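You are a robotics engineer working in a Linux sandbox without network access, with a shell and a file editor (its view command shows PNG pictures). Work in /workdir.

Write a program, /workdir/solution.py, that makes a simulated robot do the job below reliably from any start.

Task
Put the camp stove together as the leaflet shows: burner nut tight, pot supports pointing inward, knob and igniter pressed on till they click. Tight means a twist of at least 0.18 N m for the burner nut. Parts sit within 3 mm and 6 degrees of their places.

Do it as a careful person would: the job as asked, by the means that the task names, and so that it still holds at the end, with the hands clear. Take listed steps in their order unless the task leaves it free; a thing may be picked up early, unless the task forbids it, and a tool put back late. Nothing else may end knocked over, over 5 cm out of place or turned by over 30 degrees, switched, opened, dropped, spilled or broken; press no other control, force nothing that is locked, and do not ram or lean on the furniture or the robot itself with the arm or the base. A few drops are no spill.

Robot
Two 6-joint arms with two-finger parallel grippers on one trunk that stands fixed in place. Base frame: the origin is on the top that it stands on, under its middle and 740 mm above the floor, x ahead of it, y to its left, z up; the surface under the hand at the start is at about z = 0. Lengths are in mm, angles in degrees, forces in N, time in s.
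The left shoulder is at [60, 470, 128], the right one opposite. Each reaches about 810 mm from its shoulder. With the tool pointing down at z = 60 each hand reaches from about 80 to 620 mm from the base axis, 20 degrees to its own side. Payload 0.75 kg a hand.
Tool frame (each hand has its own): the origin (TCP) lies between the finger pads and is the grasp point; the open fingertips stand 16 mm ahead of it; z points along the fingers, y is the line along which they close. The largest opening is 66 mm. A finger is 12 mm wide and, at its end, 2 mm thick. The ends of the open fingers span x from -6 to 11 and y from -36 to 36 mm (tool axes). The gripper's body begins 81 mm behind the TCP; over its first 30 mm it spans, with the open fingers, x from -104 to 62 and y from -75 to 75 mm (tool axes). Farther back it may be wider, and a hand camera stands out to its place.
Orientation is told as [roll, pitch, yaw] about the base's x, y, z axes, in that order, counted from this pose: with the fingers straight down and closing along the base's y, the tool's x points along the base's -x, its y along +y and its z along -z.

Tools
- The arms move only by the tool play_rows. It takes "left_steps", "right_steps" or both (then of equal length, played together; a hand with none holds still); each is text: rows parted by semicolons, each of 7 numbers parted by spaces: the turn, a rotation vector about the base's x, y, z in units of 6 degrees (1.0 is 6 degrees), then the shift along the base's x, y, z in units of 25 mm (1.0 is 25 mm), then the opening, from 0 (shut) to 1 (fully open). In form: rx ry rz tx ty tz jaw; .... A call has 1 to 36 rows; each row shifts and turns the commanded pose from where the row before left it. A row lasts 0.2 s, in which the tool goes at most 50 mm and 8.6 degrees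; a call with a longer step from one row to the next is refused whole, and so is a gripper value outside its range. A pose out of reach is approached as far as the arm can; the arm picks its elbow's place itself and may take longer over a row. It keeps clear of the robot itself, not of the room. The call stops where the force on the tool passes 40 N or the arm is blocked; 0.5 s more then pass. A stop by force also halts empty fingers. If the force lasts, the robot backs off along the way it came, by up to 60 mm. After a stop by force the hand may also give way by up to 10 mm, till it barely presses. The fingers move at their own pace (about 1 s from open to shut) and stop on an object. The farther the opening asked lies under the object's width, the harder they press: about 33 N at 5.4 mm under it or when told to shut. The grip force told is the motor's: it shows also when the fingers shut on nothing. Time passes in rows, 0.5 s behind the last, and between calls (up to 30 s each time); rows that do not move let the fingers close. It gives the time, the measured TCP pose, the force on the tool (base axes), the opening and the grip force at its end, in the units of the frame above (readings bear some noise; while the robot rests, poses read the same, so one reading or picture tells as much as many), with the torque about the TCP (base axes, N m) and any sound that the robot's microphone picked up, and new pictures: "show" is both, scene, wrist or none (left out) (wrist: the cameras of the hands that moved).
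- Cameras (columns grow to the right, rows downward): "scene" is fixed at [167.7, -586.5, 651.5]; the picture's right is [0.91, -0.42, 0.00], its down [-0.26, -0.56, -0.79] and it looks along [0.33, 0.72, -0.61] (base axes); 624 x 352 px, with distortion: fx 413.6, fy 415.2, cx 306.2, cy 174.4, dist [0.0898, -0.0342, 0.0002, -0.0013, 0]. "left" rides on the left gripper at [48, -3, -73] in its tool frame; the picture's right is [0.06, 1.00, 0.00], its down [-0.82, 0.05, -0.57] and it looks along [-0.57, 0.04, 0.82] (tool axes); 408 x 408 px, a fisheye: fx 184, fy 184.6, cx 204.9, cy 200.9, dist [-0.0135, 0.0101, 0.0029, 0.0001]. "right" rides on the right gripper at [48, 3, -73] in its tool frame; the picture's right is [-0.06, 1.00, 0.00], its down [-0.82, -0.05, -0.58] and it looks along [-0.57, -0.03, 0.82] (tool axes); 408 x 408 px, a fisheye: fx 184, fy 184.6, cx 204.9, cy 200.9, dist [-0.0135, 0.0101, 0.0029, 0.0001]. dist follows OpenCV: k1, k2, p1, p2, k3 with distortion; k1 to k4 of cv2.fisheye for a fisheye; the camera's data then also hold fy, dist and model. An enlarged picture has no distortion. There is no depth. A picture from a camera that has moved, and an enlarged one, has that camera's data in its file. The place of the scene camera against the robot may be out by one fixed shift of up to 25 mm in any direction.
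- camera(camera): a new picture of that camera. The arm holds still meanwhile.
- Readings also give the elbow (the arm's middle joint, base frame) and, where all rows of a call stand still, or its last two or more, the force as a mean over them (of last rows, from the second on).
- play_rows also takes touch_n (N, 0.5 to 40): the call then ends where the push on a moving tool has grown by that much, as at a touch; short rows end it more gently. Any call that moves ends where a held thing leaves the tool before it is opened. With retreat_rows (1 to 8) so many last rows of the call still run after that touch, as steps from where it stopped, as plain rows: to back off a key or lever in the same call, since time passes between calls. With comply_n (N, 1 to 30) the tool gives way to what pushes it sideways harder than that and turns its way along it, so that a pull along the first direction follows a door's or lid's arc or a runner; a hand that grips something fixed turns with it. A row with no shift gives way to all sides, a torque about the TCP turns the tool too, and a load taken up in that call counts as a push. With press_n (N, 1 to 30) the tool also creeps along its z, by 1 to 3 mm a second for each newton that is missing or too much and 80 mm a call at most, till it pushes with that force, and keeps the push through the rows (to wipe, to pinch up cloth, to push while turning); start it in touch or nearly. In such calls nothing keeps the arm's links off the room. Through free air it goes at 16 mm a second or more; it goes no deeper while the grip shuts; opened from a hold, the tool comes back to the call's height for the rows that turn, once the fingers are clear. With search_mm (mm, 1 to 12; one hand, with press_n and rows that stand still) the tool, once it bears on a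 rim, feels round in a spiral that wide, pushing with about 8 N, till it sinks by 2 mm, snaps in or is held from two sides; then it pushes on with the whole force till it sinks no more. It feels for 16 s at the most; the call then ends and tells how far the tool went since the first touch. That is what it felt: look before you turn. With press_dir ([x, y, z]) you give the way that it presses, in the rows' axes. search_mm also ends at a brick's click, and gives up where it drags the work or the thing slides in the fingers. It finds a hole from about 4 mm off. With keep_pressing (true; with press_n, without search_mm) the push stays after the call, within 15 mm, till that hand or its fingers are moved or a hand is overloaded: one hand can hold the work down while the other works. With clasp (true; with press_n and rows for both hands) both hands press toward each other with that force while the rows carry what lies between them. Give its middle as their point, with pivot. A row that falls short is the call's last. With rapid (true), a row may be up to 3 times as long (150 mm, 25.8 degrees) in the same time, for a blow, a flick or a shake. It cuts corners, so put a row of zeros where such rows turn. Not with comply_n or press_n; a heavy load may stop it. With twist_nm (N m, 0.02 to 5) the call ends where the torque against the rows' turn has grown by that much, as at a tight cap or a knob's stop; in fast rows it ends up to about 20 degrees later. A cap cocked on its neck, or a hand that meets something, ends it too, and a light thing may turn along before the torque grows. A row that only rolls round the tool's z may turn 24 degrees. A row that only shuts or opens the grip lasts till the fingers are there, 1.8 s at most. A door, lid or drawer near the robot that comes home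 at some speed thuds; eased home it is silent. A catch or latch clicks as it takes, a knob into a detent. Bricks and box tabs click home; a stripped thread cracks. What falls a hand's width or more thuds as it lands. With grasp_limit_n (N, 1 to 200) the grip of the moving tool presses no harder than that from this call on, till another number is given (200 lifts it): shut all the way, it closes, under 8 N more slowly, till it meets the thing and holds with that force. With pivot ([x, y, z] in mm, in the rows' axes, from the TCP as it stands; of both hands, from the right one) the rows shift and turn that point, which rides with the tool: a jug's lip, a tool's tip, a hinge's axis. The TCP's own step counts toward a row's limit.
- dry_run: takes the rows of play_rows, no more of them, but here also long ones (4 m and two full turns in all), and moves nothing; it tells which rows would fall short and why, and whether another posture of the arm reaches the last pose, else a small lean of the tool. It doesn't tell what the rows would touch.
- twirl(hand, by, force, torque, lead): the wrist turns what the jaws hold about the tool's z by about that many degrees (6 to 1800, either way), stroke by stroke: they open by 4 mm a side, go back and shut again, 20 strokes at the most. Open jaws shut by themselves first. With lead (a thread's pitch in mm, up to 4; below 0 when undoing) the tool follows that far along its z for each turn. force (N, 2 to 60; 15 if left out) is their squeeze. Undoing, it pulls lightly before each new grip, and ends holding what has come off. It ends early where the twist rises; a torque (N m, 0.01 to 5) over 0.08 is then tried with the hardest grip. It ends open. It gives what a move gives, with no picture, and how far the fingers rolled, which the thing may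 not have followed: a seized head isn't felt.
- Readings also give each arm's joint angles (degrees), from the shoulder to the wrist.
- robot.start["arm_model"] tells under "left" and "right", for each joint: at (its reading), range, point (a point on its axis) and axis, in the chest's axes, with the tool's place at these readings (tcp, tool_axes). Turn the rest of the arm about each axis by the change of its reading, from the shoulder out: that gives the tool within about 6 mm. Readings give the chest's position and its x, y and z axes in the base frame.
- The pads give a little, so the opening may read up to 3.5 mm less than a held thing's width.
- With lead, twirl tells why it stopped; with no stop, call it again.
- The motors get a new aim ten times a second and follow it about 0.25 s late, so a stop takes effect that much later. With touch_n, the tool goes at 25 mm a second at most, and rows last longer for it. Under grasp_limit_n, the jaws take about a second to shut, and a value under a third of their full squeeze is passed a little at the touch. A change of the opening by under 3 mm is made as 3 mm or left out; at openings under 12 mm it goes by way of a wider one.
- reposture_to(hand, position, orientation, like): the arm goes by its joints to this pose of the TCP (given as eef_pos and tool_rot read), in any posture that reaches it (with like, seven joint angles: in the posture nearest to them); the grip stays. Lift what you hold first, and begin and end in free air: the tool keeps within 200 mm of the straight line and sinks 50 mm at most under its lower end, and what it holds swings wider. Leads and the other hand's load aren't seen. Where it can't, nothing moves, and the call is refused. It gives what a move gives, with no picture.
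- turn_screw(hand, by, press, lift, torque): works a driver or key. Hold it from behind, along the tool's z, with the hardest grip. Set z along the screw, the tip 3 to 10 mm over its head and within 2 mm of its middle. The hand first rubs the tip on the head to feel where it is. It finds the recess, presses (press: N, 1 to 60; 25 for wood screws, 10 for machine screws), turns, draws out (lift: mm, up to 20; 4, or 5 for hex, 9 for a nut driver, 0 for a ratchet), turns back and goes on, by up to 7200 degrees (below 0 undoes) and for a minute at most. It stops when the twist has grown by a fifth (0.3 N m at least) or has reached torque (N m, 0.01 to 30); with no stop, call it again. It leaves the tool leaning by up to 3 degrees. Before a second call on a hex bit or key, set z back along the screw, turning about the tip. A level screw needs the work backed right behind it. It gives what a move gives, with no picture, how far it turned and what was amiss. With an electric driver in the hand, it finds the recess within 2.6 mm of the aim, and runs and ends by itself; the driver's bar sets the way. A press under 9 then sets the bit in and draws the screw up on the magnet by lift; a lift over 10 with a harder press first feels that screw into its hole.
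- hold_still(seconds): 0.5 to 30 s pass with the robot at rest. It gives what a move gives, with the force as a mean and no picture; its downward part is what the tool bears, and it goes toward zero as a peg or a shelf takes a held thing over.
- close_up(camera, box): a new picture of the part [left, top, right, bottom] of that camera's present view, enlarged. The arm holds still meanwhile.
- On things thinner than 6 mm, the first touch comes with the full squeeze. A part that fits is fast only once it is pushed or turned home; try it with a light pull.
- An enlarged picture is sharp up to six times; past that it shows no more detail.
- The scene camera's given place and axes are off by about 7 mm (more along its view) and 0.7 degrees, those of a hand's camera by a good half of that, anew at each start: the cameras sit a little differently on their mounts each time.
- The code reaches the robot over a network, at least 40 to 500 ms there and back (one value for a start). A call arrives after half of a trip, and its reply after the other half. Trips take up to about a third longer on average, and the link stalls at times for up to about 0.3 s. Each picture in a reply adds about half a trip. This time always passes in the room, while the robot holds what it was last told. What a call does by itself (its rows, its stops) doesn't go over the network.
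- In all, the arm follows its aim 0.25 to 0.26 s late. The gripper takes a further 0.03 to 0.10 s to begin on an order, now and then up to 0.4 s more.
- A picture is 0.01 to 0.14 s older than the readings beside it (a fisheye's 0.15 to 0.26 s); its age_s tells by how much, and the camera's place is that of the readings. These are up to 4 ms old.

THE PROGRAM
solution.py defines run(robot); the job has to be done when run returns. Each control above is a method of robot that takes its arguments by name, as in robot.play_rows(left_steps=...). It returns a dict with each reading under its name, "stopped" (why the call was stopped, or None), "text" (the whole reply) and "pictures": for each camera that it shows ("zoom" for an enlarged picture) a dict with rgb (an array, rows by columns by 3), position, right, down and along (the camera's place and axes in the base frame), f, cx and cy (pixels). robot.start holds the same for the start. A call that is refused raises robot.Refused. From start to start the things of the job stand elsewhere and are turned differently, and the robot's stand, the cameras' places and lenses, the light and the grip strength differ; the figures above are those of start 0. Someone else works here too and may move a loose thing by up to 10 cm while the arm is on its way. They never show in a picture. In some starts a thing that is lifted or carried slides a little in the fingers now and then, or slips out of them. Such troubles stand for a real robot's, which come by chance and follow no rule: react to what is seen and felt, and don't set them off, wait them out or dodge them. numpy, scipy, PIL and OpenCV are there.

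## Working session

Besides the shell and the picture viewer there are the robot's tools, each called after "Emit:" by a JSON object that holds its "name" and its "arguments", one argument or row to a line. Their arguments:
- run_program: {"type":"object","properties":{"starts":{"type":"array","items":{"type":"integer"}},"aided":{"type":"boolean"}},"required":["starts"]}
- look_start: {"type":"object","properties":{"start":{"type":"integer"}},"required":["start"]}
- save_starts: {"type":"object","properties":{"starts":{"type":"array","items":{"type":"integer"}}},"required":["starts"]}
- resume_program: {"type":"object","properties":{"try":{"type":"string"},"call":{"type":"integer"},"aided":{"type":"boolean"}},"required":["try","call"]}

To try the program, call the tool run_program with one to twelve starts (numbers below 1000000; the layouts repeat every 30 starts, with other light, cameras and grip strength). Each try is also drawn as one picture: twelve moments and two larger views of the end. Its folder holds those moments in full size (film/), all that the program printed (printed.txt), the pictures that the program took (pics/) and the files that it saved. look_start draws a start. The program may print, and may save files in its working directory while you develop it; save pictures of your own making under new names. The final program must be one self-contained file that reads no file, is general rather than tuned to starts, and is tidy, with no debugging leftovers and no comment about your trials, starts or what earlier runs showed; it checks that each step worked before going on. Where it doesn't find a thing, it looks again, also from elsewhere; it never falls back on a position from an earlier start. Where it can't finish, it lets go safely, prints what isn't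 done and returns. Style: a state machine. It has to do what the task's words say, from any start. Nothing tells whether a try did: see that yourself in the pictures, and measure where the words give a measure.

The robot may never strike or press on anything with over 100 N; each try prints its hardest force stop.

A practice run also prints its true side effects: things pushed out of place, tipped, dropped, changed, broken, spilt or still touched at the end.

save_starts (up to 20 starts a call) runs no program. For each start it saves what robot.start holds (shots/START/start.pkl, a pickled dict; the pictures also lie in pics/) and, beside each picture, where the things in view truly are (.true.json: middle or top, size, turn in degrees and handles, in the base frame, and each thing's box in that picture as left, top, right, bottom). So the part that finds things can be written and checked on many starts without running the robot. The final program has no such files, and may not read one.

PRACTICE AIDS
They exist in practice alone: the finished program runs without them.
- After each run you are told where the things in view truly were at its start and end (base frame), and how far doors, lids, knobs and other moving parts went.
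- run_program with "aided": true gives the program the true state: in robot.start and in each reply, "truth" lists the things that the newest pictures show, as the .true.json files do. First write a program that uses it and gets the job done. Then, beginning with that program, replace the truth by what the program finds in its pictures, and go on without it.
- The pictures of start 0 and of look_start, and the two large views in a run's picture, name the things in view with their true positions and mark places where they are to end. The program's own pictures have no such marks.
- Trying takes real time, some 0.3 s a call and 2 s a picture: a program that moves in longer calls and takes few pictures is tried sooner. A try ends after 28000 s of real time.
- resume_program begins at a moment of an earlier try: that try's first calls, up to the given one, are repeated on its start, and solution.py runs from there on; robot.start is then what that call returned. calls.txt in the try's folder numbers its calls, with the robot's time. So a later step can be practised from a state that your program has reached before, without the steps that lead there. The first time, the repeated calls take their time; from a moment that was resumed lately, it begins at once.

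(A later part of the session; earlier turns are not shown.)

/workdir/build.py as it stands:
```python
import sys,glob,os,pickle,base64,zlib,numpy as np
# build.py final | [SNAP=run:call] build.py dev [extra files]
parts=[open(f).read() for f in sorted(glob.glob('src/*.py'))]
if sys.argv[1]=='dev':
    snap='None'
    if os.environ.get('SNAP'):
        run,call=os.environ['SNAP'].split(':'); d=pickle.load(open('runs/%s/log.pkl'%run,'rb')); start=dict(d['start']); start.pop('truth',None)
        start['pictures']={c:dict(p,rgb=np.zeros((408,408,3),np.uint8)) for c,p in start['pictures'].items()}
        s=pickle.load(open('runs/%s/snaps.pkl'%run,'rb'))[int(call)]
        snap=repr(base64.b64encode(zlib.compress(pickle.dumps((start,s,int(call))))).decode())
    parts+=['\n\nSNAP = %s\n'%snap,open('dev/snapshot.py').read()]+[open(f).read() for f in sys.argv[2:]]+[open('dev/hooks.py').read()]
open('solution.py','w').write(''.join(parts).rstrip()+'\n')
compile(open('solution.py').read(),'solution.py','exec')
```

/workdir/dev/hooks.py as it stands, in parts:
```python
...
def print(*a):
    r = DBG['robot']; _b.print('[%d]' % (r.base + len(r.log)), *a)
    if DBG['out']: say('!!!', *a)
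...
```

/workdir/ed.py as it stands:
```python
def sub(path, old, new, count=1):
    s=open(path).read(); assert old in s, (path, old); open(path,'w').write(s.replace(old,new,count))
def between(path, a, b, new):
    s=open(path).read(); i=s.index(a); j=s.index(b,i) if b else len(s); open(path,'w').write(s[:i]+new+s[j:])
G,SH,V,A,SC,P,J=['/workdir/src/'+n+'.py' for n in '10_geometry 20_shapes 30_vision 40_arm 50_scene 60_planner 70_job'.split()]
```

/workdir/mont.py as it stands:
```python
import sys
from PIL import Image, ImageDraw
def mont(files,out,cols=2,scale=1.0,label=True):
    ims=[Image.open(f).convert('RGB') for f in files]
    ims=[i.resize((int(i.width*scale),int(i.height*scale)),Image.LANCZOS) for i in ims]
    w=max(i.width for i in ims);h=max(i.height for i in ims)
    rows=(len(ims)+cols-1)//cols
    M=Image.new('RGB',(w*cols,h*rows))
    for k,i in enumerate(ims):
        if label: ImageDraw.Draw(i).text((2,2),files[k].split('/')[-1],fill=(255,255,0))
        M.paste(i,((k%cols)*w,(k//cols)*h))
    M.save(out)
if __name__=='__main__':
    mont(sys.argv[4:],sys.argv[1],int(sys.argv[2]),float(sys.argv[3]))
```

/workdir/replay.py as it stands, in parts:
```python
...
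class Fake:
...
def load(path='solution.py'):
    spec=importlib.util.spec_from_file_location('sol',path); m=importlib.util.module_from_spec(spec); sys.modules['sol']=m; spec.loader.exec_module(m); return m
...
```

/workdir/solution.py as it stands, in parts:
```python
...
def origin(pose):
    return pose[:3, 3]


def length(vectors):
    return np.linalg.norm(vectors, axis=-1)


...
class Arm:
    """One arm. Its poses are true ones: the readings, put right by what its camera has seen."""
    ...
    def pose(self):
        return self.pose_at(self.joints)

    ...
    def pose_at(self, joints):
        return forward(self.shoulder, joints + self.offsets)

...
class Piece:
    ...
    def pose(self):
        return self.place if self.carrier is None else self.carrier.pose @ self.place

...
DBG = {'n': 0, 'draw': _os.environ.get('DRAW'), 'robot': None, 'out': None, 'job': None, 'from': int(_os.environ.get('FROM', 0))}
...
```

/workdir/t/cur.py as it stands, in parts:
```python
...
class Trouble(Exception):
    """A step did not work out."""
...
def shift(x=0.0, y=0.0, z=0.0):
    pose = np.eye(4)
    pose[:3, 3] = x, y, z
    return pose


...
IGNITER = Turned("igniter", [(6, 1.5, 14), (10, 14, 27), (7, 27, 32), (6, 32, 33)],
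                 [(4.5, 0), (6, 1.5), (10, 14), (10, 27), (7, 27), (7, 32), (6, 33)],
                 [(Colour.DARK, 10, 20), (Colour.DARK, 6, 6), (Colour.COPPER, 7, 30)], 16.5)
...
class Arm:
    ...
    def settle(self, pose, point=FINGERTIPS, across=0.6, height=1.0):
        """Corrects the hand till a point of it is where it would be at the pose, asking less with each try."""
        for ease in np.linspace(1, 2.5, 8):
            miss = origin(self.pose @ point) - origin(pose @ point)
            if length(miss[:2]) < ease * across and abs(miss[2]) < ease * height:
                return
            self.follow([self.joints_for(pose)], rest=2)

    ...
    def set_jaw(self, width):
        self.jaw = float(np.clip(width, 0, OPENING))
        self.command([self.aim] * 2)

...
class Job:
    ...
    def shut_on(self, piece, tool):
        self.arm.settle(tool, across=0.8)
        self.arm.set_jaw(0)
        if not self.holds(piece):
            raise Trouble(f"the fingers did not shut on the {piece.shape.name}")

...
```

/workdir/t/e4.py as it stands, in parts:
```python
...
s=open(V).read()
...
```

```bash
cd /workdir && cat > t/p2.py <<'E'
import pickle,numpy as np,cv2
d=pickle.load(open('runs/032_start96/log.pkl','rb')); b=d['base']
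for i in range(660,678):
    n,k,r=d['log'][i-b]
    print(i+1,n,r.get('time_s'),r.get('left_eef_pos'),r.get('left_tool_rot'),r.get('left_width'),r.get('left_grasp_force'),r.get('left_force'), (k.get('left_steps') or '').split(';')[-1], len((k.get('left_steps') or '').split(';')))
    for c,p in r['pictures'].items(): cv2.imwrite('t/c%d.png'%(i+1),cv2.imdecode(p['rgb'],1)[...,::-1])
E
python3 - < t/p2.py; python3 mont.py t/m.png 4 1 t/c662.png t/c663.png t/c665.png t/c666.png; cut -c1-170 runs/032_start96/say.txt | awk -F'[][ ]' '$2>=599 && $2<=619'
```

```text
661 play_rows 1261.3 [242.3, -49.7, 140.9] [-2.3, 2.8, -46.4] 65.8 0.1 [-4.6, 14.3, -4.0] 0.0000 0.0000 0.0000 0.0000 0.0000 0.0000 1.0000 36
662 close_up None None None None None None  1
663 close_up None None None None None None  1
664 play_rows 1265.2 [243.1, -51.1, 59.5] [-2.6, 3.2, -45.6] 46.7 0.0 [0.8, -2.3, 2.9] 0.0000 0.0000 0.0000 0.0000 0.0000 0.0000 0.7121 11
665 close_up None None None None None None  1
666 close_up None None None None None None  1
667 play_rows 1267.5 [244.5, -51.0, 58.3] [-2.6, 3.1, -45.6] 28.4 33.4 [3.0, -8.0, 10.1] 0.0000 0.0000 0.0000 0.0000 0.0000 0.0000 0.0000 2
668 play_rows 1268.9 [243.9, -49.6, 58.2] [-3.0, 2.3, -45.5] 28.4 32.9 [4.9, -14.1, 3.9] 0.0000 0.0000 0.0000 0.0000 0.0000 0.0000 0.0000 3
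669 play_rows 1270.2 [242.7, -47.5, 60.3] [-2.5, 2.8, -45.4] 28.4 32.8 [-0.2, 0.8, -5.0] 0.0000 0.0000 0.0000 0.0000 0.0000 0.0000 0.0000 3
670 play_rows 1271.5 [242.3, -48.1, 60.9] [-2.8, 2.7, -45.6] 28.4 32.5 [3.4, -7.9, -2.4] 0.0000 0.0000 0.0000 0.0000 0.0000 0.0000 0.0000 3
671 play_rows 1272.8 [242.6, -48.5, 63.0] [-2.9, 2.4, -45.5] 28.4 33.9 [2.6, -2.9, -3.9] 0.0000 0.0000 0.0000 0.0000 0.0000 0.0000 0.0000 3
672 play_rows 1274.3 [243.3, -49.2, 61.9] [-3.1, 2.1, -45.6] 28.4 33.4 [-0.3, 4.4, 3.4] 0.0000 0.0000 0.0000 0.0000 0.0000 0.0000 0.0000 4
673 play_rows 1276.6 [243.0, -48.5, 58.2] [-2.9, 2.2, -45.5] 28.4 33.3 [-1.5, 6.3, 6.0] 0.0000 0.0000 0.0000 0.0000 0.0000 0.0000 0.0000 8
674 play_rows 1279.0 [243.1, -48.6, 57.9] [-3.0, 1.9, -45.5] 28.4 33.0 [-1.4, 6.1, 15.2] 0.0000 0.0000 0.0000 0.0000 0.0000 0.0000 0.0000 8
675 play_rows 1281.3 [243.1, -48.2, 56.7] [-2.9, 2.0, -45.4] 28.4 33.4 [1.0, 0.0, 23.4] 0.0000 0.0000 0.0000 0.0000 0.0000 0.0000 0.0000 8
676 play_rows 1282.4 [243.2, -47.9, 56.7] [-3.3, 1.2, -45.3] 28.4 33.5 [6.2, -14.3, 3.9] 0.0000 0.0000 0.0000 0.0000 0.0000 0.0000 0.0000 2
677 play_rows 1284.4 [242.2, -47.7, 116.9] [-3.3, 1.2, -46.1] 0.0 25.9 [-3.5, 6.9, -2.2] 0.0000 0.0000 0.0000 0.0000 0.0000 0.0000 0.0000 9
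678 play_rows 1285.5 [242.2, -47.8, 117.0] [-3.3, 1.2, -46.1] 0.0 26.2 [-1.9, 6.6, -2.9] 0.0000 0.0000 0.0000 0.0000 0.0000 0.0000 0.0000 2
[599 1141s] PLAN CLICK igniter seat right t0 [243.   8.  41.] q[71.  2. 73. 31.] c0.0 -> -
[599 1141s] CLICK
[602 1153s]     see stove base 0.96 99 at [344.2 -25.3  -0.5] off [ 0.2 -0.1  0.2  0.2  0.3 -0.5]
[603 1153s]     see igniter 0.88 126 at [240.4   5.1   7.9] off [-0.  -0.  -0.   0.1  0.1  0.2]
[605 1156s]     see stove base 0.88 85 at [344.8 -25.7  -0.6] off [ 0.2 -0.2 -0.1  0.4  0.7 -0.6]
[606 1156s]     see igniter 0.73 106 at [240.9   5.    7.8] off [-0.1  0.2 -0.   0.  -0.1  0. ]
[607 1159s]    jaw 0 F [-1.3 -3.4  1.2] tw -0.001 w 0.0
[610 1163s]    settle [-0.9 -0.7 -0.8]
[611 1164s]    touch [ -31.3 -104.4   40.7] F [1.7 3.2 9. ] tw 0.030 w 0.0
[612 1167s]    press 6 [ -31.4 -104.4   40.6] F [ 1.7  5.2 14. ] tw -0.020 w 0.0
[613 1169s]    press 12 [ -31.1 -104.2   40.7] F [ 2.7  5.1 18.8] tw -0.010 w 0.0
[614 1171s]    <play_rows> None heard: snap
[614 1171s]    press 17 [ -30.8 -104.5   40. ] F [ 1.2  4.8 19.7] tw -0.030 w 0.0
[616 1175s] CHECK
[618 1177s]     see stove base 0.96 110 at [344.1 -25.4  -0.5] off [ 0.1 -0.2  0.1 -0.3 -0.7 -0.5]
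[619 1177s]     see igniter 0.87 111 at [240.2   5.3   7. ] off [ 0.2 -0.   0.  -0.2 -0.  -1.1]
[619 1177s] PLAN LIFT gas knob seat left t-45 [ 133. -196.   25.] q[ 55. -48.  47.  66.] c0.3 -> left t-45 [230. -56.  37.] q[47. 39. 93. 67.] c0.4
[619 1177s] GRIP
```

View /workdir/t/m.png

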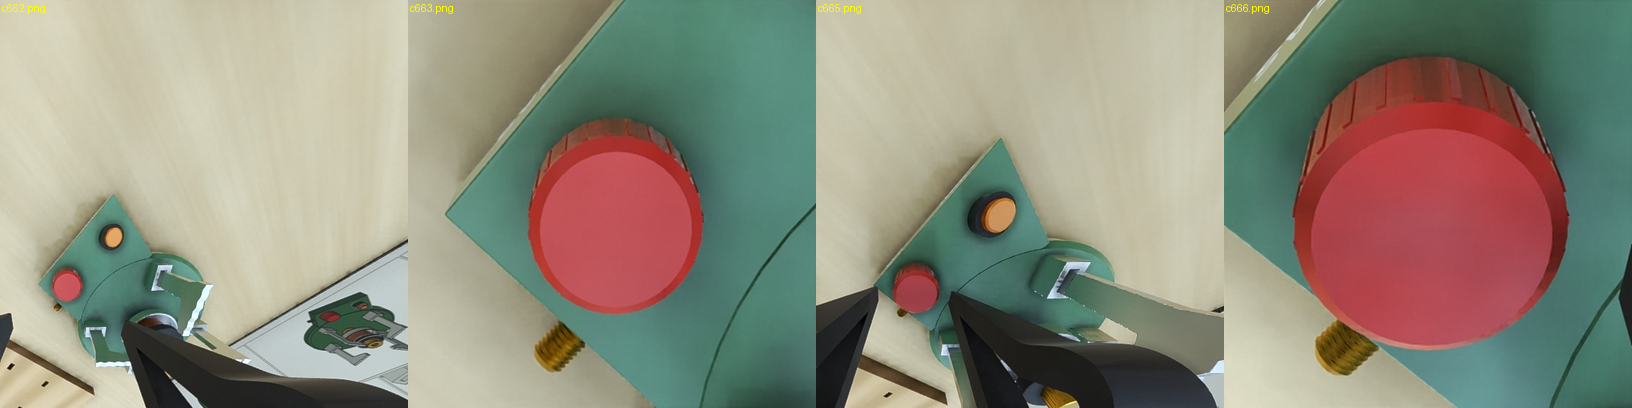

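```bash
cd /workdir && cat replay.py; ls runs/028_start96
```

```text
import sys,os,pickle,cv2,importlib.util,shutil
# replay.py RUNDIR [own] : replays the recorded replies through solution.py (own: the run's own copy); overlays go to t/dbg
class End(BaseException): pass
class Fake:
    class Refused(Exception): pass
    def __init__(s,run):
        d=pickle.load(open(run+'/log.pkl','rb')); s.start=d['start']; s.log=d['log']; s.i=0
    def __getattr__(s,name):
        def f(**k):
            if s.i>=len(s.log) or s.log[s.i][0]!=name: raise End('%d: wanted %s'%(s.i,name))
            r=s.log[s.i][2]; s.i+=1
            if isinstance(r,tuple): raise s.Refused(r[1])
            r=dict(r); r['pictures']={c:dict(p,rgb=cv2.imdecode(p['rgb'],1)) for c,p in r['pictures'].items()}; return r
        return f
def load(path='solution.py'):
    spec=importlib.util.spec_from_file_location('sol',path); m=importlib.util.module_from_spec(spec); sys.modules['sol']=m; spec.loader.exec_module(m); return m
if __name__=='__main__':
    os.environ['REPLAY']='1'; os.environ['DRAW']='t/dbg'; shutil.rmtree('t/dbg',ignore_errors=True)
    m=load(sys.argv[1]+'/solution.py' if len(sys.argv)>2 else 'solution.py')
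    try: m.run(Fake(sys.argv[1]))
    except End as e: print('END',e)
calls.txt
film
film.png
log.pkl
pics
printed.txt
say.txt
snaps.pkl
solution.py
```

```bash
cd /workdir && cat > t/p3.py <<'E'
import sys,os,pickle,numpy as np,io,contextlib
os.environ['REPLAY']='1'
from replay import *
out=[]
for run in os.environ['RUNS'].split():
    m=load('runs/%s/solution.py'%run)
    f=m.Arm.follow
    def g(self,path,rest=1,touching=False,f=f,m=m,**k):
        before=self.joints; p0=self.pose
        r=f(self,path,rest,touching,**k)
        if rest==3 and not touching:
            goal=self.pose_at(path[-1]); e=m.origin(self.pose@m.FINGERTIPS)-m.origin(goal@m.FINGERTIPS)
            prev=self.pose_at(path[-3]) if len(path)>2 else p0
            out.append((run,len(m.DBG['robot'].log),self.side,*e,m.origin(goal)[2],m.origin(goal)[2]-m.origin(prev)[2],m.length((m.origin(goal)-self.shoulder)[:2]),*(self.joints-path[-1])))
        return r
    m.Arm.follow=g
    with contextlib.redirect_stdout(io.StringIO()):
        try: m.run(Fake('runs/'+run))
        except End as e: pass
pickle.dump(out,open('t/%s.pkl'%os.environ['OUT'],'wb'))
E
(RUNS="028_start90 028_start91 028_start92 028_start93" OUT=ov1 python3 - < t/p3.py &) ; RUNS="028_start95 028_start96 028_start97 028_start98" OUT=ov2 python3 - < t/p3.py; sleep 20; python3 - <<'E'
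import pickle,numpy as np
np.set_printoptions(precision=1,suppress=True,linewidth=200)
o=pickle.load(open('t/ov1.pkl','rb'))+pickle.load(open('t/ov2.pkl','rb'))
a=np.array([x[3:] for x in o]); d=a[(a[:,4]<-3)&(a[:,3]<135)]
print(len(a),len(d)); print('z err pct',np.percentile(d[:,2],[0,1,5,25,50,75,95,100])); print('xy',np.percentile(np.hypot(d[:,0],d[:,1]),[50,90,99,100]))
for x in o:
    if x[7]<-3 and x[6]<135 and x[5]<-5: print(x[:3],np.array(x[3:]))
E
```

```text
1085 215
z err pct [-8.9 -7.3 -2.3 -0.1  1.1  1.8  3.6  9.8]
xy [1.5 3.3 5.1 6.5]
('028_start90', 88, 'left') [ -2.1   0.9  -8.1 116.1 -26.3 554.2   0.    0.2   1.1  -0.3  -0.7   0.1]
('028_start90', 216, 'left') [  1.7   1.3  -8.9 111.2 -26.1 524.8   0.3   0.9   0.1  -0.1  -0.1   0.1]
('028_start93', 264, 'left') [ -0.9  -1.4  -7.4 121.5 -25.5 477.5  -0.2   1.   -0.2   0.1  -0.2  -0.5]
('028_start97', 463, 'right') [  0.5   0.1  -6.1  46.1 -26.5 582.2  -0.    0.9  -0.6   0.1   0.3  -0.3]
```

```bash
cd /workdir && python3 - <<'E'
from ed import *
sub(J,"""        arm.set_jaw(0)
        arm.settle(shift(z=4) @ top, across=0.8, height=2.0)
""","""        arm.settle(shift(z=10) @ top, across=2.0, height=2.0)
        arm.set_jaw(0)
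        if arm.width > 3:
            raise Trouble(f"the fingers did not shut over the {part.shape.name}")
        arm.settle(shift(z=4) @ top, across=0.8, height=2.0)
""")
E
cat > dev/x6.py <<'E'


IGNITER.side_grips = [g for g in IGNITER.side_grips[:-2] if abs(g.tilt) <= 45] + [replace(g, cost=-3.0) for g in IGNITER.side_grips[-2:]]
E
SNAP=028_start90:510 python3 build.py dev dev/x6.py && echo built
```

```text
built
```

Emit:
{"name": "resume_program", "arguments": {
  "try": "028_start90",
  "call": 510,
  "aided": true
}}

```text
start 90: the program ran to its end; ended at 1202 s after 114 calls; force stops 0; side effects: none; picture: runs/033_start90/film.png
truly, at the start (base frame, mm): camp stove base middle [452.0, 102.0, 43.0], turned -121.0 degrees; brass air collar middle [229.0, 30.0, 9.0], turned 9.0 degrees; wind guard middle [295.0, 286.0, 7.0], turned -124.0 degrees; copper burner head middle [503.0, -64.0, 12.0], turned -4.0 degrees; flame disc middle [203.0, 301.0, 5.0], turned -80.0 degrees; pot support middle [359.0, -166.0, 43.0], turned 93.0 degrees; pot support middle [363.0, -234.0, 43.0], turned -87.0 degrees; pot support middle [424.0, -162.0, 43.0], turned 93.0 degrees; pot support middle [428.0, -230.0, 43.0], turned -87.0 degrees; burner nut middle [534.0, 325.0, 6.0], turned 3.0 degrees; red gas knob middle [480.0, 349.0, 10.0], turned 175.0 degrees; push igniter middle [302.0, -147.0, 10.0], turned 57.0 degrees; slotted wooden block middle [426.0, -196.0, 10.0], turned -87.0 degrees; leaflet middle [715.0, 51.0, 133.0], turned -90.0 degrees
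truly, at the end (base frame, mm): camp stove base middle [252.0, 6.0, 43.0], turned 178.0 degrees; brass air collar middle [251.0, -17.0, 31.0], turned -25.0 degrees; wind guard middle [251.0, -17.0, 46.0], turned -150.0 degrees; copper burner head middle [251.0, -17.0, 54.0], turned 38.0 degrees; flame disc middle [251.0, -17.0, 70.0], turned -110.0 degrees; pot support middle [287.0, 17.0, 61.0], turned 43.0 degrees; pot support middle [215.0, -50.0, 61.0], turned -137.0 degrees; pot support middle [218.0, 19.0, 61.0], turned 133.0 degrees; pot support middle [285.0, -53.0, 61.0], turned -47.0 degrees; burner nut middle [251.0, -17.0, 81.0], turned -66.0 degrees; red gas knob middle [226.0, 88.0, 31.0], turned 114.0 degrees; push igniter middle [284.0, 86.0, 24.0], turned -2.0 degrees; slotted wooden block middle [426.0, -197.0, 10.0], turned -87.0 degrees
[624] The stove is put together.
cpu 12 s, 114 calls
```

```bash
cd /workdir && cut -c1-160 runs/033_start90/say.txt | awk -F'[][ ]' '$2<=604' | grep -vE "see stove"
```

```text
[510 976s] PLAN LIFT igniter table right t90 [ 298. -148.   21.] q[131.  15.  13. -12.] c2.2 -> right t90 [392.  56.  21.] q[ 48.  44.  69. -83.] c0.4
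[510 976s] GRIP
[512 984s]     see igniter 0.78 125 at [ 285.4 -136.3   10.3] off [ 0.1  0.1 -0.  -0.3  0.5 -0.7]
[514 988s]     see igniter 0.76 108 at [ 285.4 -136.    10.3] off [ 0.2 -0.   0.  -0.3  0.2 -0.2]
[517 994s]    settle [ 0.3 -0.9 -0.4]
[518 995s]    jaw 0 F [-1.7 -2.   1.8] tw 0.027 w 31.9
[518 995s] LIFT
[519 995s]       truth push igniter [302.0, -147.0, 33.0] 57.0 90
[520 998s]       truth push igniter [303.0, -148.0, 129.0] 57.0 90
[521 1000s]     see igniter 0.90 79 at [ 286.8 -137.2  128.8] off [-0.3 -0.   0.2  0.7  0.3  0. ]
[521 1000s] SET_DOWN
[522 1000s]       truth push igniter [396.0, 60.0, 24.0] 119.0 90
[523 1006s]       truth push igniter [395.0, 59.0, 12.0] 122.0 90
[523 1009s]    touch [-139.1  -82.5    7.4] F [10.5 10.4 -1.8] tw 0.029 w 31.9
[524 1011s]    press 2 [-138.5  -82.2    5.2] F [-8.  -7.   5.9] tw -0.081 w 31.9
[527 1017s] PLAN LIFT igniter seat left t-45 [401.  66.  20.] q[ 50. -41.  92. 115.] c0.6 -> left t-45 [289.  89.  36.] q[ 74. -35.  91. -49.] c0.4
[527 1017s] GRIP
[530 1030s]     see igniter 0.83 136 at [374.9  52.9   8.5] off [-0.5  0.2  0.   1.5  1.4 -0.1]
[532 1033s]     see igniter 0.87 130 at [374.9  53.7   7.8] off [-0.   0.1  0.   2.2  0.7  0.3]
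[536 1041s]    settle [ 0.3 -0.3 -1.4]
[537 1042s]    jaw 0 F [-1.1  1.1  0.5] tw 0.002 w 18.5
[537 1042s] LIFT
[538 1042s]       truth push igniter [395.0, 58.0, 33.0] 120.0 90
[539 1044s]       truth push igniter [395.0, 58.0, 132.0] 122.0 90
[540 1047s]     see igniter 0.89 98 at [376.1  52.6 130.7] off [ 0.   0.1  0.   1.4 -0.  -1.7]
[540 1047s] APPROACH
[541 1047s]       truth push igniter [285.0, 84.0, 141.0] -2.0 0
[543 1054s]     see igniter 0.90 100 at [279.1  86.6 124.4] off [ 0.1  0.1 -0.  -0.   0.   0. ]
[544 1054s]       truth push igniter [286.0, 88.0, 50.0] -1.0 0
[544 1058s] ALIGN
[546 1058s]     see igniter 0.85 93 at [280.2  89.8  32.6] off [-0. -0.  0.  0. -0.  0.]
[546 1058s] TAP
[547 1058s]       truth push igniter [284.0, 85.0, 40.0] -1.0 1
[548 1062s]    settle [-0.9 -0.3  0.1]
[549 1062s]       truth push igniter [284.0, 86.0, 35.0] -1.0 1
[549 1063s]    touch [ 0.   0.1 -0.2 -0.3  0.2 11.2] F [-1.   0.1  2.2] tw 0.027 w 18.5
[550 1063s]       truth push igniter [285.0, 86.0, 31.0] -1.0 1
[550 1065s]    touch [ 0.   0.1 -0.3 -0.  -0.3  6.3] F [ 0.1 -0.3  2.6] tw 0.028 w 18.5
[550 1065s] LOWER
[551 1065s]       truth push igniter [285.0, 86.0, 26.0] -1.0 1
[551 1067s]    touch [ 0.1  0.3 -0.2  0.  -0.1  1.5] F [-0.8  0.2  2.9] tw 0.014 w 18.5
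[552 1069s]    <play_rows> None heard: snap
[552 1069s]    press 3 [ 0.4 -0.3 -0.5 -0.   0.4 -0.2] F [-2.3  1.6 11.7] tw 0.025 w 18.5
[553 1069s]     see igniter 0.88 85 at [278.1  88.6   6.4] off [ 0.1 -0.1  0.   0.1  0.1  0.1]
[556 1075s] CHECK
[559 1081s]     see igniter 0.89 115 at [278.6  88.    7.1] off [-0.   0.2 -0.  -0.1 -0.1 -1.1]
[559 1081s] PLAN LIFT gas knob seat left t0 [475. 352.  20.] q[98. -1. 55.  1.] c0.0 -> left t0 [221.  86.  41.] q[101.  -1.  57.  11.] c0.0
[559 1081s] GRIP
[561 1086s]     see gas knob 0.87 107 at [472.2 354.   -1.5] off [-0.7  0.1  0.   0.3  0.6 -1.5]
[563 1089s]     see gas knob 0.82 100 at [472.4 353.6  -1.5] off [-0.1 -0.1 -0.   0.2 -0.3 -1.5]
[564 1092s]    settle [-0.7 -0.2 -0.5]
[565 1094s]    jaw 0 F [ 2.5 -1.   5.8] tw -0.001 w 28.8
[565 1094s] LIFT
[566 1094s]       truth red gas knob [479.0, 349.0, 29.0] 175.0 0
[567 1096s]       truth red gas knob [478.0, 348.0, 132.0] 175.0 0
[568 1099s]     see gas knob 0.90 69 at [470.7 352.6 121.1] off [ 0.3 -0.1 -0.  -0.   0.1 -0.5]
[568 1099s] APPROACH
[569 1099s]       truth red gas knob [230.0, 89.0, 129.0] 114.0 0
[571 1103s]     see gas knob 0.87 66 at [224.3  90.  119.2] off [ 0.  0. -0. -0. -0. -0.]
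[572 1103s]       truth red gas knob [227.0, 88.0, 57.0] 114.0 0
[572 1107s] ALIGN
[574 1107s]     see gas knob 0.88 67 at [220.9  89.   47. ] off [-0.   0.1 -0.  -0.   0.  -0. ]
[574 1107s] TAP
[575 1107s]       truth red gas knob [226.0, 90.0, 47.0] 114.0 0
[578 1113s]    settle [-0.3  0.3 -1. ]
[579 1113s]       truth red gas knob [227.0, 90.0, 43.0] 114.0 0
[579 1115s]    touch [ 0.2 -0.2 -0.3 -0.9 -0.1 11.9] F [ 0.  -1.6  3.8] tw 0.010 w 28.8
[580 1115s]       truth red gas knob [226.0, 88.0, 40.0] 114.0 0
[580 1117s]    touch [ 0.1 -0.3 -0.1  0.8 -0.4  8.7] F [ 0.9 -0.5  3.7] tw -0.071 w 28.8
[580 1117s] LOWER
[581 1117s]       truth red gas knob [226.0, 89.0, 33.0] 114.0 1
[581 1118s]    touch [ 0.1 -0.5 -0.   0.5 -0.3  1.5] F [ 0.1 -1.2  2.9] tw -0.031 w 28.8
[582 1121s]    press 3 [-0.  -0.5 -0.2  0.5 -0.5  1.2] F [-0.4 -1.6  4.7] tw -0.012 w 28.8
[583 1121s]     see gas knob 0.80 60 at [220.   89.3  22.2] off [ 0.1 -0.1 -0.   0.   0.   0. ]
[586 1127s] PLAN CLICK gas knob seat left t0 [221.  85.  42.] q[101.  -1.  57.  10.] c0.0 -> -
[586 1127s] CLICK
[589 1129s]     see gas knob 0.87 106 at [220.3  89.1  22.9] off [-0.1 -0.7  0.   0.2 -0.1  0.6]
[592 1132s]     see gas knob 0.74 90 at [220.1  89.1  22.7] off [-0.1 -0.3 -0.  -0.2 -0.   0. ]
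[592 1132s]    settle [-0.4 -0.5  0.6]
[593 1135s]    jaw 0 F [1.  1.1 1.5] tw 0.019 w 0.0
[594 1136s]    settle [ 0.9 -0.1 -0.4]
[595 1138s]    touch [  26.9 -104.5   41.3] F [ 1.3 -1.9  8.7] tw 0.011 w 0.0
[596 1141s]    press 6 [  27.  -104.4   41.2] F [ 1.5 -3.8 14.2] tw -0.010 w 0.0
[597 1143s]    press 12 [  27.3 -104.8   41. ] F [-0.2  1.9 16.7] tw 0.020 w 0.0
[598 1146s]    <play_rows> None heard: snap
[598 1146s]    press 17 [  27.3 -104.7   40. ] F [ 1.1 -3.6 24.3] tw -0.040 w 0.0
[600 1149s] CHECK
[603 1151s]     see gas knob 0.89 108 at [220.4  89.1  21.9] off [-0.1 -0.5  0.   0.  -0.1 -1. ]
[603 1151s] CHECK
```

```bash
cd /workdir; cp -r src src_ctx11a; python3 build.py dev && echo built
```

```text
built
```

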